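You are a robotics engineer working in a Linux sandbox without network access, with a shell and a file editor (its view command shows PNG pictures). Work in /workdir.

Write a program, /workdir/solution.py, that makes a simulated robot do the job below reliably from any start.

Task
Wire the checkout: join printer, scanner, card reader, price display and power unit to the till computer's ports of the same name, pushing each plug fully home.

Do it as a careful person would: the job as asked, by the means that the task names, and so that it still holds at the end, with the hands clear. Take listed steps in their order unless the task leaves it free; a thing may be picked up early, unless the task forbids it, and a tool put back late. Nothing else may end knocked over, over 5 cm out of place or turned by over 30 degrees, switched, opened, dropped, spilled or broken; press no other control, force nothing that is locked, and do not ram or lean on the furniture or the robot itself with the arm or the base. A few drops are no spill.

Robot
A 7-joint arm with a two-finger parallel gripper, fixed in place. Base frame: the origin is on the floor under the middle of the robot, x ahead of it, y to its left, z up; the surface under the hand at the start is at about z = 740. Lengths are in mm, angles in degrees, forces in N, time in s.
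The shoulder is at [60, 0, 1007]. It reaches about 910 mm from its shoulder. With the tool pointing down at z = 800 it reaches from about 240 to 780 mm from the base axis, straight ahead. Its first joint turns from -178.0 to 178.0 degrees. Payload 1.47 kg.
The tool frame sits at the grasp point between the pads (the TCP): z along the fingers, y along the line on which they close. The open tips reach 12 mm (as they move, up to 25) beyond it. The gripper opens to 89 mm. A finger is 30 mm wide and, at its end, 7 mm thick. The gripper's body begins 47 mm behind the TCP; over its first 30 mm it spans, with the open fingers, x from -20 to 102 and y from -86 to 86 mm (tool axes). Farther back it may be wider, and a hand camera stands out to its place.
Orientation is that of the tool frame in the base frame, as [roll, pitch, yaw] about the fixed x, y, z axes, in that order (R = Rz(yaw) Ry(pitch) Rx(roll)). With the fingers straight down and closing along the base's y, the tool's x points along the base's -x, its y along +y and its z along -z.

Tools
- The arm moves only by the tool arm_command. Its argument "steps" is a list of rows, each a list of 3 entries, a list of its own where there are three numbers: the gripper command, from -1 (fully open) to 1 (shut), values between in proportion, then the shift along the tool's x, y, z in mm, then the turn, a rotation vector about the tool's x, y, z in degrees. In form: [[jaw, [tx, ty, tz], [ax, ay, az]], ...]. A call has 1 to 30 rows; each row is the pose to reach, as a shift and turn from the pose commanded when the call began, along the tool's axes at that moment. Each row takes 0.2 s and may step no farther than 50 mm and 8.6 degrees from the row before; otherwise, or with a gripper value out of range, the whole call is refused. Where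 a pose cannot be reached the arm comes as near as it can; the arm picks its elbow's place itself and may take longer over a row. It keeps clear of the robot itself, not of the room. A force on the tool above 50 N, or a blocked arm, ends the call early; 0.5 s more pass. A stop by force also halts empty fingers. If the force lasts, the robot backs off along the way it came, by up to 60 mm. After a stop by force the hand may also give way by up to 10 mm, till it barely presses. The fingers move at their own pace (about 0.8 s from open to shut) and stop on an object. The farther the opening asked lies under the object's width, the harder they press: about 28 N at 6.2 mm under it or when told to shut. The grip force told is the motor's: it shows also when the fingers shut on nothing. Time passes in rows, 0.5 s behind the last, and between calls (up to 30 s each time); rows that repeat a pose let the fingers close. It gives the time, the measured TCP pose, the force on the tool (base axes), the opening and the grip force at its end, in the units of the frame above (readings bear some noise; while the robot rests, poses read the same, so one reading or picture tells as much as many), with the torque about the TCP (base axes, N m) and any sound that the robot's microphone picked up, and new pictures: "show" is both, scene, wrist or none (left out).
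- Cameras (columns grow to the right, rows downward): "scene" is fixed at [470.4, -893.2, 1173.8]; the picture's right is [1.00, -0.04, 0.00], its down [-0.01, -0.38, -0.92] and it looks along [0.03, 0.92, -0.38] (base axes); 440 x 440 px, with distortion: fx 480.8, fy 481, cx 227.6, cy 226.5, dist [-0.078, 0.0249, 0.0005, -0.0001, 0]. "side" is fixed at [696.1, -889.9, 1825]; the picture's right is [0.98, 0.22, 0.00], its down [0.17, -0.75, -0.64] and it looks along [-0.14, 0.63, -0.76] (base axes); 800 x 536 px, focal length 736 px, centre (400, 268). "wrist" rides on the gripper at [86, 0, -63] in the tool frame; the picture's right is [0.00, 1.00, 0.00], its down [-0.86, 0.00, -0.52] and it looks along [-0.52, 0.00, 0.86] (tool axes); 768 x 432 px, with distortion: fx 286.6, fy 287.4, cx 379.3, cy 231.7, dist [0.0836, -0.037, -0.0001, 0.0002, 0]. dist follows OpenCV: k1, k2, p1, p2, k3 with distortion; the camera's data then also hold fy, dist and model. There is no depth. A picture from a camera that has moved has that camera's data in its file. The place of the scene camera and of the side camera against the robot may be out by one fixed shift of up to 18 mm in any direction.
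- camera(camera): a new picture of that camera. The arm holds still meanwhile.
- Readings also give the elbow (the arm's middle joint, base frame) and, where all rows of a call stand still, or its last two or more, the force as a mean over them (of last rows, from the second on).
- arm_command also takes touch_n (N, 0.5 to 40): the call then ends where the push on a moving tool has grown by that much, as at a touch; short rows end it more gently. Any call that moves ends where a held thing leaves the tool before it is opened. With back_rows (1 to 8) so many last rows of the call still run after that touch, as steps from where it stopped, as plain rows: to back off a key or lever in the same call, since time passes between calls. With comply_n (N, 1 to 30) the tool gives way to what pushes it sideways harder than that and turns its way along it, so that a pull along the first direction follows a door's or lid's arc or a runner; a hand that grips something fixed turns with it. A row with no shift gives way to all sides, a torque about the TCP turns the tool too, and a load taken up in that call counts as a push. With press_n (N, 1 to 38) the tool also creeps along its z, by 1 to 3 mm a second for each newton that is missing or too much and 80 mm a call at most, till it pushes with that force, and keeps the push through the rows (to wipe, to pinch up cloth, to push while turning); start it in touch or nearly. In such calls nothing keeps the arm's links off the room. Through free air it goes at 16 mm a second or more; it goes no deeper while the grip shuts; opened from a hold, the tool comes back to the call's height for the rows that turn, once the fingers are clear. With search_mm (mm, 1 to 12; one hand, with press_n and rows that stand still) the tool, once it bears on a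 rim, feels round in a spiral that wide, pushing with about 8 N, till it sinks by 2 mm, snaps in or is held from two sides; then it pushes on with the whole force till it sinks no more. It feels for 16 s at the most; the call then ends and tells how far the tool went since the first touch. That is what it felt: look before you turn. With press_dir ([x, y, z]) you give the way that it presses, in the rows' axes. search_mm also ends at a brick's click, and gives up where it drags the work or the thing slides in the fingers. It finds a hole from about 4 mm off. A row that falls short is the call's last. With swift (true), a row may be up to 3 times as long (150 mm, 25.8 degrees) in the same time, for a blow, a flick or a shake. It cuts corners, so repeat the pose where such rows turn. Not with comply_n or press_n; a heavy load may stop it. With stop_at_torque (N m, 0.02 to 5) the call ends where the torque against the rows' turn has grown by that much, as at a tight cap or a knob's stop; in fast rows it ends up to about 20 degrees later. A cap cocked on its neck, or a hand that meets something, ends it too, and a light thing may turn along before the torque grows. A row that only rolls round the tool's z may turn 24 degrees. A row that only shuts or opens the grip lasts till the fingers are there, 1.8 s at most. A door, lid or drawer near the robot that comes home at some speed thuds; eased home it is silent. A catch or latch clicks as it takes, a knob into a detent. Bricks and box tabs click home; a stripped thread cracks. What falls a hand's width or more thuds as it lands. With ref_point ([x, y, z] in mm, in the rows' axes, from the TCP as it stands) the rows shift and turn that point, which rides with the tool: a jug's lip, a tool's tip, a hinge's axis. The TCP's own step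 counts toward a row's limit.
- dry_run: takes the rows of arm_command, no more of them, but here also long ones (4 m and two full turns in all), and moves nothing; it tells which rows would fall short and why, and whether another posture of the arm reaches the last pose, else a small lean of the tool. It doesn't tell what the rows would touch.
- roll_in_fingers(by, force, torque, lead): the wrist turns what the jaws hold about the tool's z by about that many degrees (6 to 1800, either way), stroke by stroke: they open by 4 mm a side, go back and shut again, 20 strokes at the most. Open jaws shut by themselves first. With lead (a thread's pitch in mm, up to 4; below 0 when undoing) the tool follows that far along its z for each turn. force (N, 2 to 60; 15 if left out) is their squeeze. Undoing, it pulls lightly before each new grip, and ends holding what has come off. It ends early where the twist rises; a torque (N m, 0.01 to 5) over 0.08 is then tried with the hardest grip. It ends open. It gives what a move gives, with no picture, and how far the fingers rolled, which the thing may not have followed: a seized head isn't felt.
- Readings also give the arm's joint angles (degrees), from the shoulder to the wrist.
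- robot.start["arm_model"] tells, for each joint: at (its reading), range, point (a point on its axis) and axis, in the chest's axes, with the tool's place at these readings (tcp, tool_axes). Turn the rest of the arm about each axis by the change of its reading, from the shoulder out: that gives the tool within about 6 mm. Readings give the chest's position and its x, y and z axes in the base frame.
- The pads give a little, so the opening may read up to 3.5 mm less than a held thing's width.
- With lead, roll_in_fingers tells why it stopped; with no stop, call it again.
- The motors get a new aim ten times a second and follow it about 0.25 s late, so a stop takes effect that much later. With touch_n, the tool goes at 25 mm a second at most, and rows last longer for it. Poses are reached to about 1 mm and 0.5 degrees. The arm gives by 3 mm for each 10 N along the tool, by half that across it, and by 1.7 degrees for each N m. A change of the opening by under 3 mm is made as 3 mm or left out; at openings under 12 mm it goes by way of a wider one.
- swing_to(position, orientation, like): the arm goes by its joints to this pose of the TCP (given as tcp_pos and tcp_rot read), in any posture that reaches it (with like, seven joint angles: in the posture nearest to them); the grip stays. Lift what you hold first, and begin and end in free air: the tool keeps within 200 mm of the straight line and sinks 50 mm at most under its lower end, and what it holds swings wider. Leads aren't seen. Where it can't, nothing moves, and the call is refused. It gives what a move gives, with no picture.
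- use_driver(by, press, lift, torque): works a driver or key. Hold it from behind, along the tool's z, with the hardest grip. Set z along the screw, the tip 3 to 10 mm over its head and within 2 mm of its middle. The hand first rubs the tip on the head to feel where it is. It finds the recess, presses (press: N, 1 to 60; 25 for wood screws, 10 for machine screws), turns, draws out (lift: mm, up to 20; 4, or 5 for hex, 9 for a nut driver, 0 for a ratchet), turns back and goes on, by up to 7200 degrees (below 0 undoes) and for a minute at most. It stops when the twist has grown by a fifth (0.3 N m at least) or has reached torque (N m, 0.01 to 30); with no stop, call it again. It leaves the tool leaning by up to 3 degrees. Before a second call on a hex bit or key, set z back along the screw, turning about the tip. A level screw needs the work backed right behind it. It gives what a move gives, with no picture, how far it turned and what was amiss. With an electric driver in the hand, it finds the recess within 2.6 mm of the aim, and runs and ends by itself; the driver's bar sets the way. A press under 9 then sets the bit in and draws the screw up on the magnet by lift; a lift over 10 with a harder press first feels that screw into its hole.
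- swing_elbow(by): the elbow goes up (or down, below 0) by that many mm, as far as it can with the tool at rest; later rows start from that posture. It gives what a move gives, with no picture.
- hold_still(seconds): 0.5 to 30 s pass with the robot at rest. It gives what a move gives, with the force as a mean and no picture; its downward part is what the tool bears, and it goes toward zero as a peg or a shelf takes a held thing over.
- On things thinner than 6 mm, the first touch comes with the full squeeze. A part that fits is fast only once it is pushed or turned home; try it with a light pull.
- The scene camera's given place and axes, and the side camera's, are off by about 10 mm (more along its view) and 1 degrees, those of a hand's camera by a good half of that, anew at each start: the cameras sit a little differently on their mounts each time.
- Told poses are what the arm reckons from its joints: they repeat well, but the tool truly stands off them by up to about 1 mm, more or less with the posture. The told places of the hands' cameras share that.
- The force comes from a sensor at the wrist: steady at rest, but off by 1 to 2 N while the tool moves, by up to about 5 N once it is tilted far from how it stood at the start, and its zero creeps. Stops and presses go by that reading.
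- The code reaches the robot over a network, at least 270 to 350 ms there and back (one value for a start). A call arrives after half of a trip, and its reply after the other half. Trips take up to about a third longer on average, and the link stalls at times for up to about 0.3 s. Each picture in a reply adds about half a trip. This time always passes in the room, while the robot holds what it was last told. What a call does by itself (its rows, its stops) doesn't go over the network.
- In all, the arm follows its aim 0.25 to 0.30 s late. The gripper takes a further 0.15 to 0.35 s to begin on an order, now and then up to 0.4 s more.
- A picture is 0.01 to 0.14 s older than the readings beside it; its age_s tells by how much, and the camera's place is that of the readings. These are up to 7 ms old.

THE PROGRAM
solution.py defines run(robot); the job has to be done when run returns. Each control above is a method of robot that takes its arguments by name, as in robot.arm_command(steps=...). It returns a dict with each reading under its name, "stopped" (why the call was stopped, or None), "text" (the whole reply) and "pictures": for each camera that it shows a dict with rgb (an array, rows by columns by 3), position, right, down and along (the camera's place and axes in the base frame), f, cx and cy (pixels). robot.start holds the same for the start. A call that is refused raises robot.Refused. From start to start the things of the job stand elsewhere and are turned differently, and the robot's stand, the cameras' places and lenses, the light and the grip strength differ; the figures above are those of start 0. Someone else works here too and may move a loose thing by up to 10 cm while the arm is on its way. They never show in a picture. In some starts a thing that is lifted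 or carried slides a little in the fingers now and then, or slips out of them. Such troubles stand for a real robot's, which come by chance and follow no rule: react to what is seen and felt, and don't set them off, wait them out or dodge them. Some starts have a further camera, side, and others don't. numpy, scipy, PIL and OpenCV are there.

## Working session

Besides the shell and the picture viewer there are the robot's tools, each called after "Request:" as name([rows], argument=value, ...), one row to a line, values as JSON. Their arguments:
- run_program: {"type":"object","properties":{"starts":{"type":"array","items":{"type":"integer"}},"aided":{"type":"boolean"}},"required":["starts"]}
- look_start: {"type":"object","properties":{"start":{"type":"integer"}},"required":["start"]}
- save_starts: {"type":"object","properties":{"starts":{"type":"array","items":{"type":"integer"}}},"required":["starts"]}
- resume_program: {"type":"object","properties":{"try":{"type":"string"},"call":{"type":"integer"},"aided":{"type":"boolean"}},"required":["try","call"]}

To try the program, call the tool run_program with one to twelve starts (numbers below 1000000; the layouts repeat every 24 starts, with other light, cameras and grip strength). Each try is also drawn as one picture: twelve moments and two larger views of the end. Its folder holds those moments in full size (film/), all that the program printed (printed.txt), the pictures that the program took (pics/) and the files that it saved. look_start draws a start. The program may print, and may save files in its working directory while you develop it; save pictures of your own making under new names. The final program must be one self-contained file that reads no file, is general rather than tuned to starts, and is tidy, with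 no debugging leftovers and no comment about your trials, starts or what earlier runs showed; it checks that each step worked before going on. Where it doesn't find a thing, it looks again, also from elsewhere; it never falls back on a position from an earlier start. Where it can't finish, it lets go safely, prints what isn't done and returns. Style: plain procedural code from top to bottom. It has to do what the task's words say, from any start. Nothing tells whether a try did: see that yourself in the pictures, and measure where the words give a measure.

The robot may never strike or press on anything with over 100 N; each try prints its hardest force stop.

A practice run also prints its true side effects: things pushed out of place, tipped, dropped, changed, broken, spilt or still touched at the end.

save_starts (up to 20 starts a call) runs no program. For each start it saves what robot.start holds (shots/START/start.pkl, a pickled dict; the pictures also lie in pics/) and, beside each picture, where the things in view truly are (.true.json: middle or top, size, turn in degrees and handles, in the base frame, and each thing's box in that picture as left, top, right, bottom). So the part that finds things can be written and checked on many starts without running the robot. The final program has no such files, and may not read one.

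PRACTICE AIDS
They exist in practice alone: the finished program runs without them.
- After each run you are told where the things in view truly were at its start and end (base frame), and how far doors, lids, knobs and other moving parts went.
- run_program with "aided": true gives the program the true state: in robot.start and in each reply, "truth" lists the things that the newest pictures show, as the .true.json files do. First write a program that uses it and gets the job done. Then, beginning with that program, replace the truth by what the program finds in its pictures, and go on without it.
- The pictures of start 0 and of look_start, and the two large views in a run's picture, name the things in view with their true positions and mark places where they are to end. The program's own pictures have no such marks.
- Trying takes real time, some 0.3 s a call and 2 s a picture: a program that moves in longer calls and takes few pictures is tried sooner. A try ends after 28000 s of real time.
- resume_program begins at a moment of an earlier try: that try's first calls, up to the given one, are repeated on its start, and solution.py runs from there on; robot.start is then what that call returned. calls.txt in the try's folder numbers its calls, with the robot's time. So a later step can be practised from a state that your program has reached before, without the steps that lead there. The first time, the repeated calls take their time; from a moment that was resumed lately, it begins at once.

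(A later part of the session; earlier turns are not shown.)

```bash
cd /workdir; cat t_edge.py; ps aux | grep t_edge | head; cat src/a_base.py src/c_plugs.py src/f_table.py
```

```text
from lib import *
import sys,time
from multiprocessing import Pool
def one(d):
    S=pickle.load(open(d+'/L.pkl','rb'))[2]; out=[]; t=time.time()
    for k,(n,work,leads) in enumerate(S,1):
        if not leads or k>26: continue
        new=read_table(work,work['views'])
        for c in ORDER:
            a,b=leads[c]['plugs'],new[c]['plugs']
            if len(a)!=len(b) or any(p[5]>45 for p in b): out.append('%s:%d %s %s -> %s'%(d[5:],k,c[0],[p[[0,1,3]].round().tolist() for p in a],[p[[0,1,3,5]].round().tolist() for p in b]))
    return out
if __name__=='__main__':
    D=sorted(sum([glob.glob(f'runs/{a}*') for a in sys.argv[1:]],[]))
    for o in Pool(6).map(one,D): 
        for l in o: print(l.replace('.0',''))
agent     9394  0.0  0.0   4320  2696 ?        S    03:54   0:00 grep t_edge
"""Wires the checkout: five leads, each from its device to the till's port of the same name and colour.

The hand camera first finds the ten ports and, on them, its own seat on the hand. Then, step by step, it looks
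at the table, moves aside any lead that is in the way, takes a plug by its sides, measures how it sits in the
fingers and pushes it in till it snaps. A last close look checks that every plug is home.

Lengths are in mm and angles in degrees, in the base frame. A tool pose is (place, axes); a plug's pose is
x, y, z, yaw, rise of the nose and roll. All that is known about the job is kept in the dict "work".
"""
from itertools import combinations

import cv2
import numpy as np
from scipy.ndimage import gaussian_filter1d
from scipy.optimize import least_squares
from scipy.sparse.csgraph import dijkstra, minimum_spanning_tree
from scipy.spatial import cKDTree
from scipy.spatial.distance import cdist
from scipy.spatial.transform import Rotation

DEVICE = {"blue": "printer", "green": "scanner", "yellow": "card reader", "white": "price display", "red": "power unit"}
ORDER = list(DEVICE)

# The counter and the ports: half sizes of a port's coloured patch and of its hole.
TABLE_Z = 740.0
TABLE_EDGE_X = 205.0
FREE_BESIDE = 230.0
PORT_Z = TABLE_Z + 31
PATCH = (16.0, 12.0)
HOLE = {"blue": (6.7, 2.7), "green": (6.7, 2.7), "yellow": (6.6, 4.6), "white": (7.8, 2.9), "red": (3.2, 3.2)}

# The leads: half sizes of a plug's body, length of its metal nose, and colour against the table's, as log ratios.
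BODY = np.array([15.8, 9.5, 6.4])
ROUNDING = 1.5
LYING_Z = TABLE_Z + 6.5
NOSE = {"blue": 9.0, "green": 9.0, "yellow": 13.0, "white": 9.0, "red": 10.0}
TINT = {"blue": (-0.74, 0.98), "green": (-1.1, -0.23), "yellow": (-0.04, -1.2), "white": (-0.2, 0.34),
        "red": (0.96, 0.21)}
CORD_MM = 395.0
LEAD_REACH = 212.0
LEAD_SHAPE = np.array([(x, side * y) for side in (-1, 1) for x, y in (
    (0, 12), (14, 36), (40, 46), (70, 46), (100, 46), (130, 46), (160, 46), (190, 46), (212, 46), (235, 46))])

# The robot: outer points of hand and wrist in the tool's axes, and joint angles with the elbow out to the left.
OPEN_MM = 89.0
FINGER_TIP = 24.8
FINGER_HALF = 15.0
HAND = np.array([(x, side * y, z) for side in (-1, 1) for x, y, z in (
    (-15, 25, 25), (15, 25, 25), (-15, 30, 8), (-15, 38, -15), (-16, 54, -42), (16, 54, -42), (-22, 62, -77),
    (22, 62, -77), (-42, 30, -120), (105, 22, -60))])
WRIST = np.array([(x, side * y, z) for side in (-1, 1) for x, y, z in (
    (-80, 35, -120), (-60, 60, -340), (60, 60, -340))])
ELBOW_ASIDE = np.array([60.0, 72.0, -77.0, 97.0, 82.0, 63.0, 140.0])

# The way of working. A lead that is raised by LIFT at its bend trails its plugs by TRAIL.
READY_MM = 32.0
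SAFE_Z = 850.0
CELL = 2.0
LIFT = 150.0
TRAIL = np.sqrt(LEAD_REACH ** 2 - LIFT ** 2)
FIRM_N = 33.0
SNAG_N = 14.0
HOME_GAP = 3.2
MOST_DRAGS = 4
MOST_STEPS = 60


# ---- Geometry and cameras


def turn(axis, degrees):
    return Rotation.from_euler(axis, degrees, degrees=True).as_matrix()


def direction(yaw):
    return np.stack([np.cos(np.radians(yaw)), np.sin(np.radians(yaw))], -1)


def yaw_of(way):
    return np.degrees(np.arctan2(way[..., 1], way[..., 0]))


def nearest_turn(yaw, reference):
    """The same direction as yaw, within half a turn of reference."""
    return reference + (yaw - reference + 180) % 360 - 180


def hand_axes(yaw, lean):
    """Tool axes for a hand that heads along yaw, with its wrist leaned back by lean."""
    return turn("z", yaw) @ turn("y", -lean) @ np.diag([-1.0, 1.0, -1.0])


def tool_pose(reply):
    return np.array(reply["tcp_pos"], float), turn("xyz", reply["tcp_rot"])


def camera_pose(picture, mount):
    """The camera's place and axes; mount is the shift and turn by which it sits off its told place."""
    axes = np.array([picture["right"], picture["down"], picture["along"]], float).T
    place = np.array(picture["position"], float) + axes @ mount[:3]
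    return place, axes @ cv2.Rodrigues(np.radians(mount[3:]))[0]


def to_pixels(picture, local):
    """Pixels of points that are given in the camera's axes."""
    depth = np.maximum(local[..., 2], 1e-3)
    x, y = local[..., 0] / depth, local[..., 1] / depth
    k1, k2, p1, p2 = picture.get("dist", np.zeros(5))[:4]
    r2 = np.minimum(x * x + y * y, 2.6)
    gain = 1 + k1 * r2 + k2 * r2 * r2
    u = x * gain + 2 * p1 * x * y + p2 * (r2 + 2 * x * x)
    v = y * gain + p1 * (r2 + 2 * y * y) + 2 * p2 * x * y
    return np.stack([picture["f"] * u + picture["cx"], picture.get("fy", picture["f"]) * v + picture["cy"]], -1)


def project(picture, mount, points):
    place, axes = camera_pose(picture, mount)
    return to_pixels(picture, (points - place) @ axes)


def sample(image, pixels, outside=0.0):
    pixels = np.clip(pixels, -1e4, 1e4).astype(np.float32)
    return cv2.remap(image, pixels[..., 0], pixels[..., 1], cv2.INTER_LINEAR, borderValue=(outside,) * 4)


def plane_points(middle, right, down, columns, rows):
    return middle + columns[None, :, None] * np.array(right) + rows[:, None, None] * np.array(down)


# ---- Plugs in a picture


def log_colour(rgb):
    level = np.log(rgb + 4.0)
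    return np.stack([level[..., 0] - level[..., 1], level[..., 2] - level[..., 1], level.mean(-1)], -1)


def table_colour(picture):
    return np.median(log_colour(picture["rgb"][20:220:2, 200:570:2].astype(np.float32)).reshape(-1, 3), 0)


def toward(colours, start, tint):
    """How far colours lie from start toward tint, as a part of the way, and how far beside that way."""
    way = np.subtract(tint, start)
    red, blue = colours[..., 0] - start[0], colours[..., 1] - start[1]
    return (red * way[0] + blue * way[1]) / (way @ way), np.abs(red * way[1] - blue * way[0]) / (way @ way)


def lead_share(picture, table, colour):
    """How much each pixel looks like the lead of this colour, from 0 to 1."""
    colours = log_colour(cv2.GaussianBlur(picture["rgb"].astype(np.float32), (0, 0), 0.6)) - table
    along, aside = toward(colours, (0, 0), TINT[colour])
    if colour == "white":
        share = np.clip(2.2 * along - 0.3, 0, 1) * np.clip(2 - along / 1.1, 0, 1) * np.clip(2 - aside / 0.2, 0, 1)
        level = colours[..., 2].astype(np.float32)
        share *= np.clip((level + 0.6) / 0.3, 0, 1) * np.clip((level - cv2.blur(level, (61, 61))) / 0.15, 0, 1)
        brightest = cv2.dilate(np.where(share > 0.5, level, np.float32(-9)), np.ones((25, 25)))
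        return (share * np.clip((level - brightest + 0.75) / 0.3, 0, 1)).astype(np.float32)
    least = 0.45 if colour == "blue" else 0.25
    plain = np.clip((along - least) / 0.35, 0, 1) * np.clip(2 - aside / (0.25 * np.abs(along) + 0.02), 0, 1)
    along, aside = toward(colours, TINT["white"], TINT[colour])
    least = 0.25 if colour in ("red", "green") else 0.42
    glossy = np.clip((along - least) / 0.15, 0, 1) * np.clip(2 - aside / (0.15 * np.abs(along) + 0.01), 0, 1)
    return np.maximum(plain, glossy).astype(np.float32)


def plug_axes(pose):
    return turn("ZYX", [pose[3], -pose[4], pose[5]])


def plug_outline(picture, mount, pose):
    """Points on the outline of a plug's body and their outward directions, in the plug's axes."""
    axes = plug_axes(pose)
    eye = (camera_pose(picture, mount)[0] - pose[:3]) @ axes
    core = BODY - ROUNDING
    points, normals = [], []
    for axis in range(3):
        a, b = (axis + 1) % 3, (axis + 2) % 3
        for side_a in (-1, 1):
            for side_b in (-1, 1):
                if (side_a * eye[a] > core[a]) == (side_b * eye[b] > core[b]):
                    continue
                edge = np.zeros((9 if axis < 2 else 5, 3))
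                edge[:, axis] = np.linspace(-0.88, 0.88, len(edge)) * core[axis]
                edge[:, a], edge[:, b] = side_a * core[a], side_b * core[b]
                normal = np.cross(np.eye(3)[axis], edge - eye)
                normal /= np.linalg.norm(normal, axis=1, keepdims=True)
                normal *= np.sign(normal[:, [a]] * side_a + normal[:, [b]] * side_b)
                points.append(edge + ROUNDING * normal)
                normals.append(normal)
    points, normals = np.vstack(points), np.vstack(normals)
    rays = (points - eye) / np.linalg.norm(points - eye, axis=1, keepdims=True)
    clear = np.ones(len(points), bool)
    for back, radius in ((17, 5.0), (21, 4.5), (26, 4.0), (31, 3.0), (36, 3.0)):
        clear &= np.linalg.norm(np.cross(rays, np.array([-back, 0, 0]) - eye), axis=1) > radius
    return points[clear], normals[clear]


def outline_marks(picture, mount, share, pose, reach):
    """Where the picture shows the plug's outline, searched within reach pixels of the expected one."""
    points, normals = plug_outline(picture, mount, pose)
    axes = plug_axes(pose)
    pixels = project(picture, mount, pose[:3] + points @ axes.T)
    outward = project(picture, mount, pose[:3] + (points + 0.1 * normals) @ axes.T) - pixels
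    outward /= np.linalg.norm(outward, axis=1, keepdims=True)
    steps = np.arange(-reach - 3, reach + 3.1, 0.25)
    probes = pixels[:, None] + steps[None, :, None] * outward[:, None]
    inside = cv2.blur(sample(share, probes), (7, 1))
    drop = inside[:, :-16] - inside[:, 16:]
    colours = cv2.GaussianBlur(sample(picture["rgb"].astype(np.float32), probes), (0, 1), 2.5)
    slope = np.linalg.norm(np.gradient(colours, axis=1), axis=2)[:, 8:-8]
    steps = steps[8:-8]
    merit = np.maximum(drop, 0) * slope * (1 - 0.4 * (steps / (reach + 1)) ** 2)
    best = np.clip(np.argmax(merit, 1), 1, len(steps) - 2)
    found = drop[np.arange(len(best)), best] > 0.3
    marks = pixels + steps[best, None] * outward
    return points[found], outward[found], marks[found], len(points)


def fit_plug(views, mount, guess, spread, reaches):
    """Refines a plug's pose on (picture, share) views; also gives the part of its outline that was seen."""
    pose = np.array(guess, float)
    for reach in reaches:
        marks = [outline_marks(picture, mount, share, pose, reach) for picture, share in views]

        def misses(trial):
            axes = plug_axes(trial)
            return np.concatenate([((project(picture, mount, trial[:3] + points @ axes.T) - seen) * outward).sum(1)
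                                   for (picture, _), (points, outward, seen, _) in zip(views, marks)])

        def cost(trial):
            miss = misses(trial)
            scale = 0.3 + 0.15 * reach
            return np.r_[np.sign(miss) * scale * np.sqrt(np.log1p((miss / scale) ** 2)), (trial - guess) / spread]

        pose = least_squares(cost, pose, max_nfev=12).x
    return pose, np.sum(np.abs(misses(pose)) < 1.0) / sum(mark[3] for mark in marks)


def plug_likeness(picture, mount, share, pose):
    """How well the colour fills a plug's body and its strain relief at this pose, and ends there."""
    axes = plug_axes(pose)
    body = np.array([[x, y, 6.0] for x in (-12, -6, 0, 6, 12) for y in (-6.5, 0, 6.5)])
    relief = np.array([[x, 0, 1.0] for x in (-20, -23, -26, -29, -32)])
    points, normals = plug_outline(picture, mount, pose)
    inside, behind, around = (sample(share, project(picture, mount, pose[:3] + part @ axes.T)[None]).mean()
                              for part in (body, relief, points + 3.0 * normals))
    return inside + 0.4 * behind - around


def plugs_on_table(picture, mount, share, low, high):
    """Plugs of one colour that lie flat or on edge between the corners low and high, as (quality, pose), best first."""
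    xs, ys = np.arange(low[0], high[0]), np.arange(low[1], high[1])
    pixels = project(picture, mount, plane_points(np.array([0, 0, TABLE_Z + 9]), [0, 1, 0], [1, 0, 0], ys, xs))
    disc = cv2.getStructuringElement(cv2.MORPH_ELLIPSE, (19, 19)).astype(np.float32)
    filled = cv2.GaussianBlur(cv2.filter2D(sample(share, pixels), -1, disc / disc.sum()), (0, 0), 4)
    filled[cv2.blur(sample(share, pixels), (51, 51)) > 0.6] = 0
    peaks = np.argwhere((filled > 0.45) & (filled == cv2.dilate(filled, np.ones((17, 17)))))
    plugs = []
    for row, column in sorted(peaks, key=lambda peak: -filled[tuple(peak)])[:10]:
        for height, roll, doubt in ((LYING_Z, 0, 0.0), (TABLE_Z + BODY[1], 90, 0.3)):
            guesses = [np.r_[[xs[row], ys[column]] + ahead * direction(yaw), height, yaw, 0, roll]
                       for yaw in range(-180, 180, 12) for ahead in (0, 4)
                       if xs[row] - 32 * direction(yaw)[0] < high[0] + 5]
            guess = max(guesses, key=lambda pose: plug_likeness(picture, mount, share, pose))
            pose, seen = fit_plug([(picture, share)], mount, guess, np.array([6, 6, 0.3, 12, 1, 1]), (5, 3, 2))
            likeness = plug_likeness(picture, mount, share, pose)
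            if seen > 0.4 and likeness > 0.65:
                plugs.append((seen + likeness - doubt, pose))
            if seen + likeness > 2.1:
                break
    plugs.sort(key=lambda plug: -plug[0])
    return [plug for i, plug in enumerate(plugs)
            if all(np.linalg.norm(plug[1][:2] - better[1][:2]) > 18 for better in plugs[:i])]


# ---- Reading the table


def seat_of(port, out=0.0):
    """Middle of a plug that is home in this port, or that much further out."""
    return port["place"] - [BODY[0] + out, 0, 0]


def ports_of(work, colour):
    return [port for port in work["ports"] if port["colour"] == colour]


def open_ports(work, colour):
    return [port for port in ports_of(work, colour) if not port["done"]]


def share_in(work, picture, colour):
    return lead_share(picture, work["table_colour"], colour)


def table_rgb(work, picture, points):
    """The picture's colours at these places, just above the table."""
    image = cv2.GaussianBlur(picture["rgb"].astype(np.float32), (0, 0), 0.6)
    return sample(image, project(picture, work["mount"], np.insert(points, 2, TABLE_Z + 3, axis=-1)))


def covered_points(work, picture, low, high):
    """Points of the table between the corners low and high, by the lead or the "other" thing that covers them."""
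    xs, ys = np.arange(low[0], high[0], CELL), np.arange(low[1], high[1], CELL)
    points = np.stack(np.meshgrid(xs, ys, indexing="ij"), -1)
    rgb = table_rgb(work, picture, points)
    colours, in_view = log_colour(rgb) - work["table_colour"], rgb.min(-1) > 0
    lighter = colours[..., 2] - cv2.blur(colours[..., 2], (21, 21))
    strange = (np.linalg.norm(colours[..., :2], axis=-1) > 0.3) & in_view
    covered = {"other": points[cv2.morphologyEx(strange.astype(np.uint8), cv2.MORPH_OPEN, np.ones((17, 17))) > 0]}
    for colour in ORDER:
        along, aside = toward(colours, (0, 0), TINT[colour])
        tinted = (along > (0.55 if colour == "white" else 0.25)) & (aside < 0.38 * along) & in_view
        if colour in ("white", "blue"):
            tinted &= lighter > 0.1 if colour == "white" else (lighter < 0) | (along > 0.6)
        covered[colour] = points[tinted]
    return covered


def longest_run(points):
    """Those of the points that hang together like a lead: long, thin and broken by short gaps only."""
    if len(points) < 20:
        return points[:0]
    cells = tuple(np.round((points - points.min(0)) / CELL).astype(int).T + 10)
    image = np.zeros(np.max(cells, 1) + 11, np.float32)
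    image[cells] = 1
    image[cv2.dilate(cv2.blur(image, (23, 23)), np.ones((45, 45))) > 0.85] = 0
    image[cv2.blur(image, (5, 5)) < 0.14] = 0
    joined = cv2.dilate(image.astype(np.uint8), np.ones((15, 15)))
    labels = cv2.connectedComponents(joined)[1][cells] * (image[cells] > 0)
    sizes = np.bincount(labels, labels > 0)
    points = points[sizes[labels] > max(0.3 * sizes.max(), 60)]
    return points[::1 + len(points) // 2000]


def line_through(points):
    return points.mean(0), np.linalg.svd(points - points.mean(0), full_matrices=False)[2][0]


def walk_cord(cord, start):
    """How far each point of a cord is from start, measured along the cord, and the point before it on that way."""
    apart = cdist(cord, cord)
    hops = np.maximum(minimum_spanning_tree(np.triu(apart)).toarray(), apart * (apart < 1.5 * CELL))
    return dijkstra(hops, False, np.argmin(np.linalg.norm(cord - start, axis=1)), return_predecessors=True)


def course_of(cord, ends):
    """The middle line of a cord in even steps, between its ends as far as they are known."""
    lengths, before = walk_cord(cord, ends[0] if ends else cord[np.argmax(walk_cord(cord, cord[0])[0])])
    path = [np.argmin(np.linalg.norm(cord - ends[1], axis=1)) if len(ends) > 1 else np.argmax(lengths)]
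    while before[path[-1]] >= 0:
        path.append(before[path[-1]])
    course = np.array([cord[near].mean(0) for near in cKDTree(cord).query_ball_point(cord[path], 4.5)])
    along = np.r_[0, np.cumsum(np.linalg.norm(np.diff(course, axis=0), axis=1))]
    course = np.transpose([np.interp(np.arange(0, along[-1] + 2 * CELL, CELL), along, part) for part in course.T])
    return gaussian_filter1d(course, 1.5, 0, mode="nearest")


def crossings(first, second):
    """The places where one course passes from one side of another to its other side."""
    apart, nearest = cKDTree(second).query(first)
    aside = np.sum((first - second[nearest]) * direction(yaw_of(np.gradient(second, axis=0)) + 90)[nearest], 1)
    clear = np.flatnonzero(np.abs(aside) > 1.2)
    return [first[a] + (first[b] - first[a]) * aside[a] / (aside[a] - aside[b]) for a, b in zip(clear, clear[1:])
            if aside[a] * aside[b] < 0 and max(apart[a], apart[b]) < 5]


def unlikeness(work, picture, place, course, cord):
    """How much the colour at a crossing differs from that of this cord close by."""
    shown = np.argsort(np.linalg.norm(course - place, axis=1) + 100 * (distance_to([cord], course) > CELL))[:20]
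    rgb = table_rgb(work, picture, np.vstack([place, course[shown]])[None])[0]
    return np.linalg.norm(np.median(rgb[1:], 0) - rgb[0])


def loose_plugs(work, picture, colour, low, high):
    """Plugs of this colour that the picture shows on the table, as (quality, pose)."""
    seats = [project(picture, work["mount"], seat_of(port)) for port in ports_of(work, colour) if port["done"]]
    plugs = plugs_on_table(picture, work["mount"], share_in(work, picture, colour), low, high)
    return [(quality, pose) for quality, pose in plugs if quality > 1.5 and pose[0] < high[0]
            and all(np.linalg.norm(project(picture, work["mount"], pose[:3]) - seat) > 9 for seat in seats)]


def table_pictures(work, aside):
    """Pictures from above that cover the table between them, each with the corners of its part."""
    right, left = work["ports"][0]["place"][1] - 200, work["ports"][-1]["place"][1] + FREE_BESIDE
    middle, front = (right + left) / 2, work["face_x"] - 12
    split = front - 330
    parts = [(middle - 210, -1, (split, right), (front, middle)), (middle, -15, (TABLE_EDGE_X, right), (split, left)),
             (middle + 210, -1, (split, middle), (front, left))]
    views = []
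    for y, lean, low, high in parts[::1 if work["aim"][0][1] < middle else -1]:
        axes = hand_axes(0, lean)
        eye = np.array([front - 318 + 0.4 * abs(aside), y + aside, TABLE_Z + 420 - 0.5 * abs(aside)])
        pose = eye - axes @ work["camera_in_hand"], axes
        if swing(work, pose, work["side"]) or swing(work, pose, -work["side"]) or travel(work, pose):
            views.append((hand_picture(work), np.array(low), np.array(high)))
    return views


def read_table(work, views):
    """For each lead: the points that it covers, its loose plugs and its crossings with the others."""
    work.setdefault("table_colour", table_colour(views[0][0]))
    parts = [covered_points(work, *view) for view in views]
    leads = {}
    for colour in ORDER:
        found, plugs = [], []
        for picture, low, high in views if open_ports(work, colour) else []:
            beyond = np.minimum(high + 60, [work["face_x"] - 12, np.inf])
            found += loose_plugs(work, picture, colour, low - [30, 60], beyond)
        points = np.vstack([part[colour] for part in parts])
        if colour == "white":
            points = points[distance_to([leads["blue"]["cord"]], points) > 5]
        cord = longest_run(points[points[:, 1] > work["ports"][0]["place"][1] - 100])
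        for _, pose in sorted(found, key=lambda plug: -plug[0]):
            on_cord = np.sum(np.linalg.norm(cord - pose[:2], axis=1) < 60) > 10
            is_new = all(np.linalg.norm(pose[:2] - other[:2]) > 18 for other in plugs)
            if on_cord and is_new and len(plugs) < len(open_ports(work, colour)):
                plugs.append(pose)
        leads[colour] = {"cord": cord, "plugs": plugs, "under": [], "over": []}
    things = np.vstack([part["other"] for part in parts])
    work["things"] = things[distance_to([lead["cord"] for lead in leads.values()], things) > 22]
    note_crossings(work, leads, views)
    return leads


def note_crossings(work, leads, views):
    """Notes for each lead which others lie on it, and where it lies on others."""
    cords, courses = {colour: lead["cord"] for colour, lead in leads.items()}, {}
    for colour, lead in leads.items():
        ends = [port["place"][:2] for port in ports_of(work, colour) if port["done"]]
        ends += [plug[:2] + BODY[0] * direction(plug[3]) for plug in lead["plugs"]]
        if len(lead["cord"]) > 40:
            courses[colour] = course_of(lead["cord"], ends)
    for pair in combinations(courses, 2):
        for place in crossings(courses[pair[0]], courses[pair[1]]):
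            picture = min(views, key=lambda view: np.linalg.norm(np.clip(place, view[1], view[2]) - place))[0]
            top, bottom = sorted(pair, key=lambda name: unlikeness(work, picture, place, courses[name], cords[name]))
            both = np.vstack([courses[top], courses[bottom]])
            close = both[np.linalg.norm(both - place, axis=1) < 12]
            if distance_to([cords[top], cords[bottom]], close).max() < 11:
                leads[bottom]["under"].append(top)
                leads[top]["over"].append((bottom, place))


def distance_to(groups, points):
    """How far each point is from the nearest one in these groups of points."""
    return cKDTree(np.vstack([np.full(2, -1000.0)] + list(groups))).query(points)[0]


def plug_points(lead):
    return [plug[:2] + np.outer([-10, 5, BODY[0] + 9], direction(plug[3])) for plug in lead["plugs"]]


def clutter(work, leads, colour):
    """The groups of points that other leads and things cover."""
    others = [lead for name, lead in leads.items() if name != colour]
    plugs = [points for lead in others for points in plug_points(lead)]
    return [work["things"]] + [lead["cord"] for lead in others] + plugs
```

```bash
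cd /workdir; cat src/g_hand.py src/i_job.py
```

```text
# ---- Handling a plug


def grip_pose(plug, lean, back=0.0, gap=1.5):
    """Tool pose that takes a plug by its sides, with the fingers behind its front and gap above its underside."""
    sine, cosine = np.sin(np.radians(lean)), np.cos(np.radians(lean))
    ahead = BODY[0] - 4 - back - FINGER_TIP * sine - FINGER_HALF * cosine
    place = plug[:3] + ahead * turn("z", plug[3])[:, 0]
    place[2] = max(TABLE_Z + gap, plug[2] - BODY[2] + 1) + FINGER_TIP * cosine + FINGER_HALF * abs(sine)
    return place, hand_axes(plug[3], lean)


def hold_of(tool, plug):
    """How a plug sits in the hand: its middle in the tool's axes, and the hand's lean against it."""
    nose = tool[1].T @ plug_axes(plug)[:, 0]
    return tool[1].T @ (plug[:3] - tool[0]), np.degrees(np.arctan2(nose[2], -nose[0]))


def tool_for(hold, middle, yaw=0.0):
    """Tool pose that brings the held plug level to this place."""
    axes = hand_axes(yaw, hold[1])
    return middle - axes @ hold[0], axes


def held_plug(work, hold):
    place, axes = tool_pose(work["reply"])
    yaw, drop, roll = Rotation.from_matrix(axes @ hand_axes(0, hold[1]).T).as_euler("ZYX", degrees=True)
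    return np.r_[place + axes @ hold[0], yaw, -drop, roll]


def is_holding(work):
    return 17 < work["reply"]["grip_width"] < 21


def measure_hold(work, colour, hold):
    """The hold as the newest picture shows it, allowing for a plug that has slid or tipped in the fingers."""
    picture = hand_picture(work)
    views = [(picture, share_in(work, picture, colour))]
    fits = []
    for tip, sink, forward in ((0, 0, 0), (0, 3, 0), (0, 0, 4), (0, 0, -4), (12, 3, 0), (24, 5, 0), (-12, 0, 0)):
        guess = held_plug(work, (hold[0] + [-forward, 0, sink], hold[1] - tip))
        plug, seen = fit_plug(views, work["mount"], guess, np.array([3, 3, 3, 0.2, 6, 0.2]), (6, 3, 1.5))
        fits.append((seen + (0.12 if not fits else 0) - 0.04 * max(0, held_plug(work, hold)[4] - plug[4] - 3), plug))
    say('  fits', np.array([fit[0] for fit in fits]) * 100)
    quality, plug = max(fits, key=lambda fit: fit[0])
    return hold_of(tool_pose(work["reply"]), plug) if quality > 0.35 else hold


def carry_path(work, hold, plug, middle, yaw):
    """Tool poses that bring a held plug in an arc over the other leads to middle, turning it to yaw."""
    way = middle - plug[:3]
    arc = np.clip(0.4 * np.linalg.norm(way[:2]) - 30, 0, 80)
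    path = []
    for part in np.linspace(0.04, 1, 9):
        place = plug[:3] + way * part
        place[2] = max(middle[2], LYING_Z + 45) + arc * np.sqrt(4 * part * (1 - part))
        pose = tool_for(hold, place, plug[3] + (yaw - plug[3]) * min(1, 1.25 * part))
        path.append(shifted(pose, x=min(0, room_ahead(work, pose) - 4)))
    return path


def plan_grip(work, plug, middle, yaw, port=None):
    """Lean, setback and elbow side with which a plug is taken and brought to middle, or None."""
    for lean in (15, 20, 25, 30, 8) + (() if port else (0, -12)):
        back = next((back for back in (0, 4, 8) if room_ahead(work, grip_pose(plug, lean, back)) > 2), None)
        if back is None:
            continue
        grip = grip_pose(plug, lean, back)
        hold = hold_of(grip, plug)
        poses = [tool_for((hold[0], hold[1] - 2), seat_of(port, -6))] if port else []
        poses += [grip, shifted(grip, z=40)] + carry_path(work, hold, plug, middle, yaw)[::2]
        side = side_for(work, poses, (plug[3], yaw))
        if side and all(room_aside(work, pose) > 0 for pose in poses):
            return lean, back, side
    return None


def let_go(work):
    """Opens the hand with no push left on it and draws it up."""
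    if np.linalg.norm(work["reply"]["contact_force"]) > 3:
        move(work, [tool_pose(work["reply"])])
    move(work, [work["aim"]], READY_MM)
    move(work, [shifted(work["aim"], x=-3, z=20), shifted(work["aim"], x=-8, z=45)], pace=15)


def cords_beside(work, picture, colour, plug):
    """Whether another lead lies where the fingers come down beside this plug."""
    covered = covered_points(work, picture, plug[:2] - 40, plug[:2] + 40)
    points = np.vstack([covered[other] for other in ORDER if other != colour])
    along, aside = ((points - plug[:2]) @ turn("z", plug[3])[:2, :2]).T
    return np.sum((-22 < along) & (along < 4) & (11 < np.abs(aside)) & (np.abs(aside) < 25)) > 5


def lay_flat(work, plug):
    """Tips over a held plug that stood on its edge, to the other side each time."""
    work["tip"] = -work["tip"]
    middle, lying = np.r_[plug[:2], TABLE_Z + BODY[1]], work["aim"]
    roll = Rotation.from_rotvec(work["tip"] * np.r_[direction(plug[3]), 0], degrees=True).as_matrix()
    tipped = middle + roll @ (lying[0] - middle) + [0, 0, 9], roll @ lying[1]
    say('  lay flat', work["tip"])
    if room_ahead(work, tipped) > 5 and room_aside(work, tipped) > 0:
        move(work, [shifted(lying, z=25), shifted(tipped, z=16)], pace=10)
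        move(work, [tipped], pace=4, touch_n=3)
    move(work, [work["aim"]], 19.0)
    place, axes = work["aim"]
    move(work, [(place - 35 * axes[:, 2], axes), shifted(lying, z=60)], pace=10)


def take_plug(work, colour, plug, lean, back, side):
    """Takes a plug after a last look at it; gives its pose and the hold, or None."""
    picture = look_from(work, shifted(grip_pose(plug, lean, back), z=40), side)
    if picture is None:
        return None
    hemmed = False
    if plug[2] < PORT_Z - 10:
        share = share_in(work, picture, colour)
        plug, seen = fit_plug([(picture, share)], work["mount"], plug, np.array([6, 6, 1, 10, 3, 2]), (12, 6, 3, 1.5))
        say('  hover', plug, seen, plug_likeness(picture, work["mount"], share, plug))
        if seen < 0.4 or plug_likeness(picture, work["mount"], share, plug) < 0.6:
            return None
        hemmed = cords_beside(work, picture, colour, plug)
    grip = grip_pose(plug, lean, back, 4.5 if hemmed else 1.5)
    if room_ahead(work, grip) < 0:
        return None
    move(work, [shifted(grip, z=16)], pace=15)
    move(work, [grip], pace=5, touch_n=4)
    if work["aim"][0][2] < grip[0][2] + 4:
        move(work, [work["aim"]], 0.0)
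    if abs(work["reply"]["grip_width"] - 2 * BODY[2]) < 1.5:
        lay_flat(work, plug)
        return None
    if not is_holding(work) or hemmed and work["reply"]["grip_width"] > 2 * BODY[1] + 0.55:
        say('  no hold', work["reply"]["grip_width"])
        let_go(work)
        return None
    middle, tilt = hold_of(tool_pose(work["reply"]), plug)
    return plug, (middle * [1, 0, 1], tilt)


def put_down(work, hold, middle, yaw):
    pose = tool_for(hold, middle, yaw)
    move(work, [raised(pose, work["aim"][0][2]), shifted(pose, z=15)], pace=20)
    move(work, [shifted(pose, z=0.5)], pace=4, touch_n=3)
    let_go(work)


def push_on(work, unloaded, give_up_if_stiff):
    """Pushes the held plug on in short steps, yielding sideways, till it snaps in or the push is as firm as allowed."""
    track = []
    for _ in range(20):
        force, pose = work["reply"]["contact_force"] - unloaded, tool_pose(work["reply"])
        track += [pose[0][0]] if -force[0] > 9 else []
        stiff = give_up_if_stiff and -force[0] > 19 and track[-1] - track[0] < 0.7
        at_limit = stiff or -force[0] > FIRM_N or room_ahead(work, pose) < -3
        if "snap" in work["heard"] or not is_holding(work) or at_limit:
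            return
        give = 0.2 * (force[1:] - np.clip(force[1:], -1, 1))
        ahead = np.clip((12 + force[0]) / 3, 1.4, 4) if np.linalg.norm(give) < 0.7 else 0.5
        move(work, [shifted(work["aim"], ahead, *give)], pace=1.5)
        say('  push', SEAT[0] - held_plug(work, SEAT[1])[:3], work["reply"]['contact_force'])


def push_home(work, port, hold):
    """Brings the held plug into its port, feeling for the hole if it meets the rim; tells whether it snapped in."""
    nose = NOSE[port["colour"]]
    before, seated = (tool_for(hold, seat_of(port, out)) for out in (nose + 4, 1))
    move(work, [raised(shifted(before, x=-10), work["aim"][0][2]), shifted(before, x=-8), before], pace=10)
    settle(work, before)
    unloaded = np.array(work["reply"]["contact_force"])
    work["heard"] = work["heard"].replace("snap", "")
    move(work, [seated], pace=1.5, touch_n=12)
    say('  in', seat_of(port) - held_plug(work, hold)[:3], work["reply"]['contact_force']); SEAT[:] = seat_of(port), hold
    push_on(work, unloaded, True)
    if is_holding(work) and "snap" not in work["heard"]:
        move(work, [tool_pose(work["reply"])])
        move(work, [work["aim"]], pause=2, press_n=11, press_dir=work["aim"][1][0].tolist(), search_mm=5)
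        found, to_nose = held_plug(work, hold), np.array([BODY[0] + nose - 2, 0, 0])
        move(work, [tool_for(hold, found[:3] + plug_axes(found) @ to_nose - to_nose)], pace=1, touch_n=12)
        push_on(work, unloaded, False)
    return "snap" in work["heard"]


def gap_at(work, picture, port):
    """How far the picture shows a plug standing out from its seat in this port, or None with no plug there."""
    share = share_in(work, picture, port["colour"])
    outs = np.arange(-2.0, 16.0)
    rear = np.array([[[x - out - BODY[0], y, -BODY[2]] for out in outs for y in (-7.5, -6.5, 6.5, 7.5)]
                     for x in (1, -4)])
    inside, outside = sample(share, project(picture, work["mount"], seat_of(port) + rear)).reshape(2, -1, 4).mean(2)
    guess = np.r_[seat_of(port, outs[np.argmax(cv2.blur(inside - outside, (1, 3)))]), 0, 0, 0]
    plug, _ = fit_plug([(picture, share)], work["mount"], guess, np.array([3, 1, 0.3, 1, 0.5, 1]), (3, 2, 1.5))
    likeness = plug_likeness(picture, work["mount"], share, plug)
    say('  gap', port['colour'], seat_of(port)[0] - plug[0], likeness, seat_of(port)[0] - guess[0], (inside - outside).max())
    return seat_of(port)[0] - plug[0] if likeness > 0.68 else None


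# ---- The job


def final_loop(work, colour):
    """Points along the loop in which this lead will lie between its ports."""
    right, left = (port["place"][1] for port in ports_of(work, colour))
    depth = np.sqrt(max(228 ** 2 - (left - right) ** 2 / 4, 100 ** 2))
    angles = np.radians(np.arange(0, 181, 3))
    return np.c_[work["face_x"] - depth * np.sin(angles), (right + left) / 2 + (left - right) / 2 * np.cos(angles)]


def next_end(work, leads, colour):
    """The plug to take next, with its yaw counted the way that leaves no curl, its port, and the other loose plug."""
    ports, plugs = open_ports(work, colour), [plug.copy() for plug in leads[colour]["plugs"]]
    if len(plugs) != len(ports):
        return None, None, None
    if len(ports) == 1:
        plugs[0][3] = nearest_turn(plugs[0][3], -80 if ports[0] is ports_of(work, colour)[0] else 80)
        return plugs[0], ports[0], None
    yaw = yaw_of((plugs[0][:2] + plugs[1][:2]) / 2 - leads[colour]["cord"].mean(0))
    plugs.sort(key=lambda plug: plug[:2] @ direction(yaw + 90))
    costs = []
    for first, side in ((0, -1), (1, 1)):
        plugs[first][3] = nearest_turn(plugs[first][3], yaw + 40 * side)
        apart = seat_of(ports[first]) - plugs[1 - first][:3]
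        costs.append(np.linalg.norm(apart) + 20 * max(0, 55 - side * apart[1]))
    first = int(np.argmin(costs))
    return plugs[first], ports[first], plugs[1 - first]


def dragged_points(work, leads, colour):
    """Points over which this lead's second plug slides while the first is brought to its port."""
    _, port, second = next_end(work, leads, colour)
    if second is None:
        return np.zeros((0, 2))
    way = seat_of(port)[:2] - second[:2]
    return second[:2] + np.outer(np.arange(0, np.linalg.norm(way) - CORD_MM + 30, 10), direction(yaw_of(way)))


def is_crowded(work, leads, colour, plug, neighbours):
    """Whether a cord lies against this plug, or a plug of the neighbours' colours where the fingers would come down."""
    def count_in(points, back, front, aside):
        along, across = ((np.reshape(points, (-1, 2)) - plug[:2]) @ turn("z", plug[3])[:2, :2]).T
        return np.sum((back < along) & (along < front) & (np.abs(across) < aside))

    bodies = [other[:2] + np.outer([-12, 0, 12], direction(other[3]))
              for name in neighbours for other in leads[name]["plugs"] if np.linalg.norm(other[:2] - plug[:2]) > 1]
    return count_in(np.vstack(clutter(work, leads, colour)), -8, 25, 16) > 4 or count_in(bodies, -26, 16, 31) > 0


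def in_the_way(work, leads, colour):
    """The loose leads that have to be moved before this one is plugged in; itself, if it is hemmed in or buried."""
    loose = [other for other in ORDER if len(open_ports(work, other)) == 2 and len(leads[other]["cord"]) > 40
             and work["drags"][other] < MOST_DRAGS]
    found = set(leads[colour]["under"])
    for other in set(loose) - {colour}:
        cord = leads[other]["cord"]
        if (np.sum(distance_to([final_loop(work, colour)], cord) < 18) > 8
                or np.sum(distance_to([dragged_points(work, leads, colour)], cord) < 28) > 8):
            found.add(other)
    crowded = any(is_crowded(work, leads, colour, plug, set(ORDER) - {colour}) for plug in leads[colour]["plugs"])
    if (crowded or found) and not found & set(loose) and work["drags"][colour] < MOST_DRAGS - 1:
        found.add(colour)
    for _ in range(3):
        found &= set(loose)
        found |= {top for other in found for top in leads[other]["under"]}
    return [other for other in loose if other in found]


def next_lead(work, leads):
    """The next lead in the job's order, passing over one that is stuck, and the lead to be moved first, if any."""
    colour = min((name for name in ORDER if open_ports(work, name)), key=lambda name: work["misses"][name] // 16)
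    blockers = in_the_way(work, leads, colour)
    return colour, min(blockers, default=None, key=lambda other: (
        len(set(leads[other]["under"]) & set(blockers)), work["drags"][other], leads[other]["cord"][:, 0].min()))


def free_spot(work, leads, colour, near):
    """A place close to near where a plug can be put down clear of the other leads."""
    spots = near[:2] + np.array([(x, y) for x in np.arange(-120, 81, 10.0) for y in np.arange(-70, 71, 10.0)])
    merit = np.minimum(distance_to(clutter(work, leads, colour), spots), 35)
    merit -= 0.15 * np.linalg.norm(spots - near[:2], axis=1)
    merit -= np.maximum(spots[:, 0] - work["face_x"] + 70, 0) + np.maximum(440 - np.linalg.norm(spots, axis=1), 0)
    merit -= np.maximum(spots[:, 1] - work["ports"][-1]["place"][1] - 60, 0)
    for port in ports_of(work, colour):
        merit -= port["done"] * np.maximum(np.linalg.norm(spots - port["place"][:2], axis=1) - 340, 0)
    return np.r_[spots[np.argmax(merit)], LYING_Z]


def plan_carry(work, leads, plug, port):
    """How to bring a plug to its port or, where the wrist can't do that in one go, part of the way; or None."""
    above = seat_of(port, 30) + [0, 34 if port is ports_of(work, port["colour"])[0] else -34, 32]
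    way = above - plug[:3]
    spot = free_spot(work, leads, port["colour"], plug[:3] + way * min(1, 50 / np.linalg.norm(way)))
    curled = np.r_[plug[:3], nearest_turn(plug[3], 0), plug[4:]]
    for taken, middle, yaw, direct in ((plug, above, 0.0, True), (plug, spot, yaw_of(spot), False),
                                       (plug, spot, plug[3] / 2, False), (curled, spot, curled[3] / 2, False)):
        grip = plan_grip(work, taken, middle, yaw, port if direct else None)
        if grip:
            say('plan', port['colour'], taken[:4], port['place'][1], direct, grip)
            return taken, grip, middle, yaw, direct
    say('  no plan', plug[:4])
    return None


def plug_in(work, leads, port, plug, grip, middle, yaw, direct):
    """Takes a plug and carries it to middle; then pushes it home if the way is direct, and else puts it down."""
    colour = port["colour"]
    taken = take_plug(work, colour, plug, *grip)
    if taken is None:
        return
    plug, hold = taken
    if port["gap"] is not None:
        move(work, [shifted(work["aim"], x=-20)], pace=3)
        plug, port["gap"] = held_plug(work, hold), None
        work["heard"] = work["heard"].replace("pop", "")
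    reply = move(work, carry_path(work, hold, plug, middle, yaw), pace=22, touch_n=SNAG_N, show="wrist")
    if not is_holding(work):
        let_go(work)
        return
    if reply["stopped"]:
        plug = held_plug(work, hold)
        middle, yaw = free_spot(work, leads, colour, plug), plug[3]
    elif direct:
        now = measure_hold(work, colour, hold)
        say('  hold', hold[0], hold[1], now[0], now[1], held_plug(work, now)[[0, 1, 2, 4]], truth(work, colour, held_plug(work, now)))
        if 5 < now[1] < 46 and room_ahead(work, tool_for(now, seat_of(port))) > -1:
            port["done"] = push_home(work, port, now)
            if port["done"] or not is_holding(work):
                let_go(work)
                gap = gap_at(work, hand_picture(work), port)
                work["doubt"] |= gap is None or gap > HOME_GAP or not port["done"]
                port["gap"] = None if port["done"] else gap
                return
            move(work, [shifted(work["aim"], x=-30), shifted(work["aim"], x=-35, z=32)], pace=6)
        middle = free_spot(work, leads, colour, seat_of(port, 60))
    put_down(work, hold, middle, yaw)


def note_snag(work, leads):
    """Bars a lead from being dragged again if its last drag took another lead along."""
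    dragged, before = work.pop("dragged", (None, {}))
    for colour in set(before) - {dragged}:
        if len(leads[colour]["cord"]) and np.median(distance_to([before[colour]["cord"]], leads[colour]["cord"])) > 25:
            say('  snag', dragged, colour)
            work["drags"][dragged] = MOST_DRAGS


def work_on_end(work, leads, colour):
    """Tries the next plug of a lead; one that is crowded, or stays unseen or untaken, is first tugged elsewhere."""
    plug, port, _ = next_end(work, leads, colour)
    work["stalls"] = 0 if port else work["stalls"] + 1
    work["misses"][colour] += 1
    work["tries"] += 1
    if port is None and work["tries"] < 3:
        return
    crowded = port and work["tugs"] < 2 and is_crowded(work, leads, colour, plug, ORDER)
    plan = port and not crowded and work["tries"] < 4 and plan_carry(work, leads, plug, port)
    if not plan:
        work["tugs"], work["tries"] = work["tugs"] + 1, 0
        tug_end(work, leads, colour, plug)
        return
    plug_in(work, leads, port, *plan)
    work["tugs"] = 0
    if port["done"]:
        work["misses"][colour] = work["tries"] = 0


def check_ports(work):
    """Looks closely at every port that holds a plug, and reopens those whose plug is not home."""
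    work["heard"], work["doubt"] = "", False
    ports = [port for port in work["ports"][::work["side"]] if port["done"] or port["gap"] is not None]
    while ports:
        group = [port for port in ports if abs(port["place"][1] - ports[0]["place"][1]) < 105]
        ports = ports[len(group):]
        for port in group:
            port["gap"] = None
        middle = np.mean([seat_of(port) for port in group], 0)
        for yaw, lean, distance in ((0, 12, 165), (20, 12, 150), (-20, 12, 150), (0.6 * yaw_of(middle), 27, 170)):
            picture = look_from(work, view_pose(work, middle, yaw, lean, distance))
            for port in group[:] if picture else []:
                gap = gap_at(work, picture, port)
                port["gap"] = port["gap"] if gap is None else gap
                if port["done"] and gap is not None and gap < HOME_GAP:
                    port["gap"] = None
                    group = [other for other in group if other is not port]
            if not group:
                break
        for port in group:
            say('  reopened', port['colour'], port['place'][1], port['gap'])
            port["done"] = False


def next_step(work):
    """Looks at the table and does the one thing that is due: clears the way, or works on one end of a lead."""
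    views = table_pictures(work, (0, 90, -90)[work["stalls"] % 3])
    if not views:
        work["stalls"] += 1
        return
    leads = read_table(work, views)
    note_step(work, leads, views)
    for port in work["ports"]:
        plan = port["gap"] is not None and plan_carry(work, leads, np.r_[seat_of(port, port["gap"]), 0, 0, 0], port)
        if plan:
            plug_in(work, leads, port, *plan)
            work["doubt"] |= port["gap"] is not None
            return
    note_snag(work, leads)
    wound = wound_ends(work, leads)
    if wound and work["unwinds"] < 3:
        work["unwinds"] += 1
        unwind(work, leads, *wound[0])
        return
    colour, blocker = next_lead(work, leads)
    if blocker:
        work["drags"][blocker] += 1
        work["dragged"] = blocker, leads
        move_lead(work, leads, blocker, colour)
        return
    work_on_end(work, leads, colour)


def wire_up(work):
    """Works step by step till a last look shows every plug home, or the steps are used up."""
    work.update(drags=dict.fromkeys(ORDER, 0), misses=dict.fromkeys(ORDER, 0), stalls=0, tries=0, tugs=0,
                unwinds=0, tip=48, missed=[], doubt=False)
    for _ in range(MOST_STEPS):
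        next_step(work)
        if "pop" in work["heard"] or work["doubt"] or all(port["done"] for port in work["ports"]):
            check_ports(work)
        if all(port["done"] for port in work["ports"]):
            return


def withdraw(work):
    """Sets down what the hand may still hold and takes it well clear of the table."""
    if work["opening"] == 0:
        work["aim"] = tool_pose(work["reply"])
        move(work, [shifted(work["aim"], z=TABLE_Z + FINGER_TIP - work["aim"][0][2])], pace=5, touch_n=4)
        let_go(work)
    if not travel(work, (np.array([450, 0, 1000.0]), hand_axes(10 * work["side"], 0))):
        move(work, [raised(work["aim"], SAFE_Z + 50)])


def report(work):
    if not work["ports"]:
        print("Not done: the ports were not found, so nothing is plugged in.")
        return
    missing = [DEVICE[colour] for colour in ORDER if open_ports(work, colour)]
    print("Not done: not joined to the till: " + ", ".join(missing) if missing else "All ten plugs are home.")


def run(robot):
    robot = Spy(robot)  #dev
    work = begin(robot)
    work = restore(robot) if RESUME else work  #dev
    try:
        if RESUME: wire_up(work); return  #dev
        if find_ports(work):
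            note_ports(work)  #dev
            wire_up(work)
    except robot.Refused as refusal:
        print("A call was refused:", refusal)
    finally: save(work)  #dev
    withdraw(work)
    report(work)
```

```bash
cd /workdir; kill -- -$(cat /tmp/bash_jobs.1000/4c63d2ef39f8/pid); sleep 1; sed -i 's/Pool(6).map(one,D)/Pool(2).imap(one,D)/; s/print(l.replace(.\.0.,..))/print(l.replace(".0",""),flush=True)/' t_edge.py; tail -4 t_edge.py; cat lib.py | head -20; OMP_NUM_THREADS=1 OPENBLAS_NUM_THREADS=1 timeout 550 python3 t_edge.py 028_ 026_start129 026_start13
```

```text
if __name__=='__main__':
    D=sorted(sum([glob.glob(f'runs/{a}*') for a in sys.argv[1:]],[]))
    for o in Pool(2).imap(one,D): 
        for l in o: print(l.replace(".0",""),flush=True)
import glob,pickle,cv2,numpy as np
def say(*a): pass
def truth(*a): return ''
def note_plan(*a): pass
for f in sorted(glob.glob('/workdir/src/[a-z]_*.py')): exec(open(f).read())
def load(run): return pickle.load(open(sorted(glob.glob(f"/workdir/runs/{run}*"),key=len)[0]+'/L.pkl','rb'))
def true_plug(r,near):
    T=[t for t in r.get('truth',[]) if t['name'].endswith(' plug')]
    if not T: return None,None
    t=min(T,key=lambda t:np.linalg.norm(near[:3]-t['centre'])); return t['name'].split()[0],np.r_[t['centre'],(t['yaw']+270)%360-180,t['tilt']-90]
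def tile(ims,cols,name='/workdir/tmp/a.png'):
    while len(ims)%cols: ims.append(ims[0]*0)
    cv2.imwrite(name,np.vstack([np.hstack(ims[i:i+cols]) for i in range(0,len(ims),cols)]))
026_start130:7 y [[631, 50, 20]] -> [[631, 50, 20, -0], [591, 142, 19, 90]]
026_start137:15 r [[484, 130, -33], [439, 53, 1]] -> [[484, 130, -33, 0], [438, 55, 1, 90]]
026_start138:9 w [[356, -333, 28], [395, -406, 41]] -> [[356, -333, 28, -0], [394, -405, 38, 90]]
028_start129:6 w [] -> [[509, -339, -9, 90]]
028_start129:8 w [] -> [[509, -339, -8, 90]]
028_start129:9 w [] -> [[485, -260, -29, 90]]
028_start129:10 w [] -> [[485, -260, -32, 90]]
028_start129:11 w [] -> [[485, -259, -28, 90]]
028_start129:12 w [] -> [[485, -260, -30, 90]]
028_start129:13 w [] -> [[485, -260, -29, 90]]
028_start129:14 w [] -> [[468, -174, -69, 90]]
028_start129:15 w [[467, -172, -68]] -> [[469, -173, -69, 90]]
028_start129:16 w [] -> [[469, -174, -68, 90]]
028_start129:17 w [] -> [[468, -174, -69, 90]]
028_start129:18 w [[467, -173, -68]] -> [[469, -173, -69, 90]]
028_start129:19 w [[472, -173, -68]] -> [[469, -174, -69, 90]]
028_start129:20 w [[483, -123, -90]] -> [[481, -123, -91, 90]]
028_start129:21 w [[484, -123, -88]] -> [[481, -123, -91, 90]]
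028_start129:22 w [] -> [[481, -124, -90, 90]]
028_start129:23 w [] -> [[510, -62, -142, 91]]
028_start129:24 w [] -> [[508, -62, -142, 90]]
028_start129:25 w [[508, -63, -148]] -> [[512, -60, -142, 90]]
```

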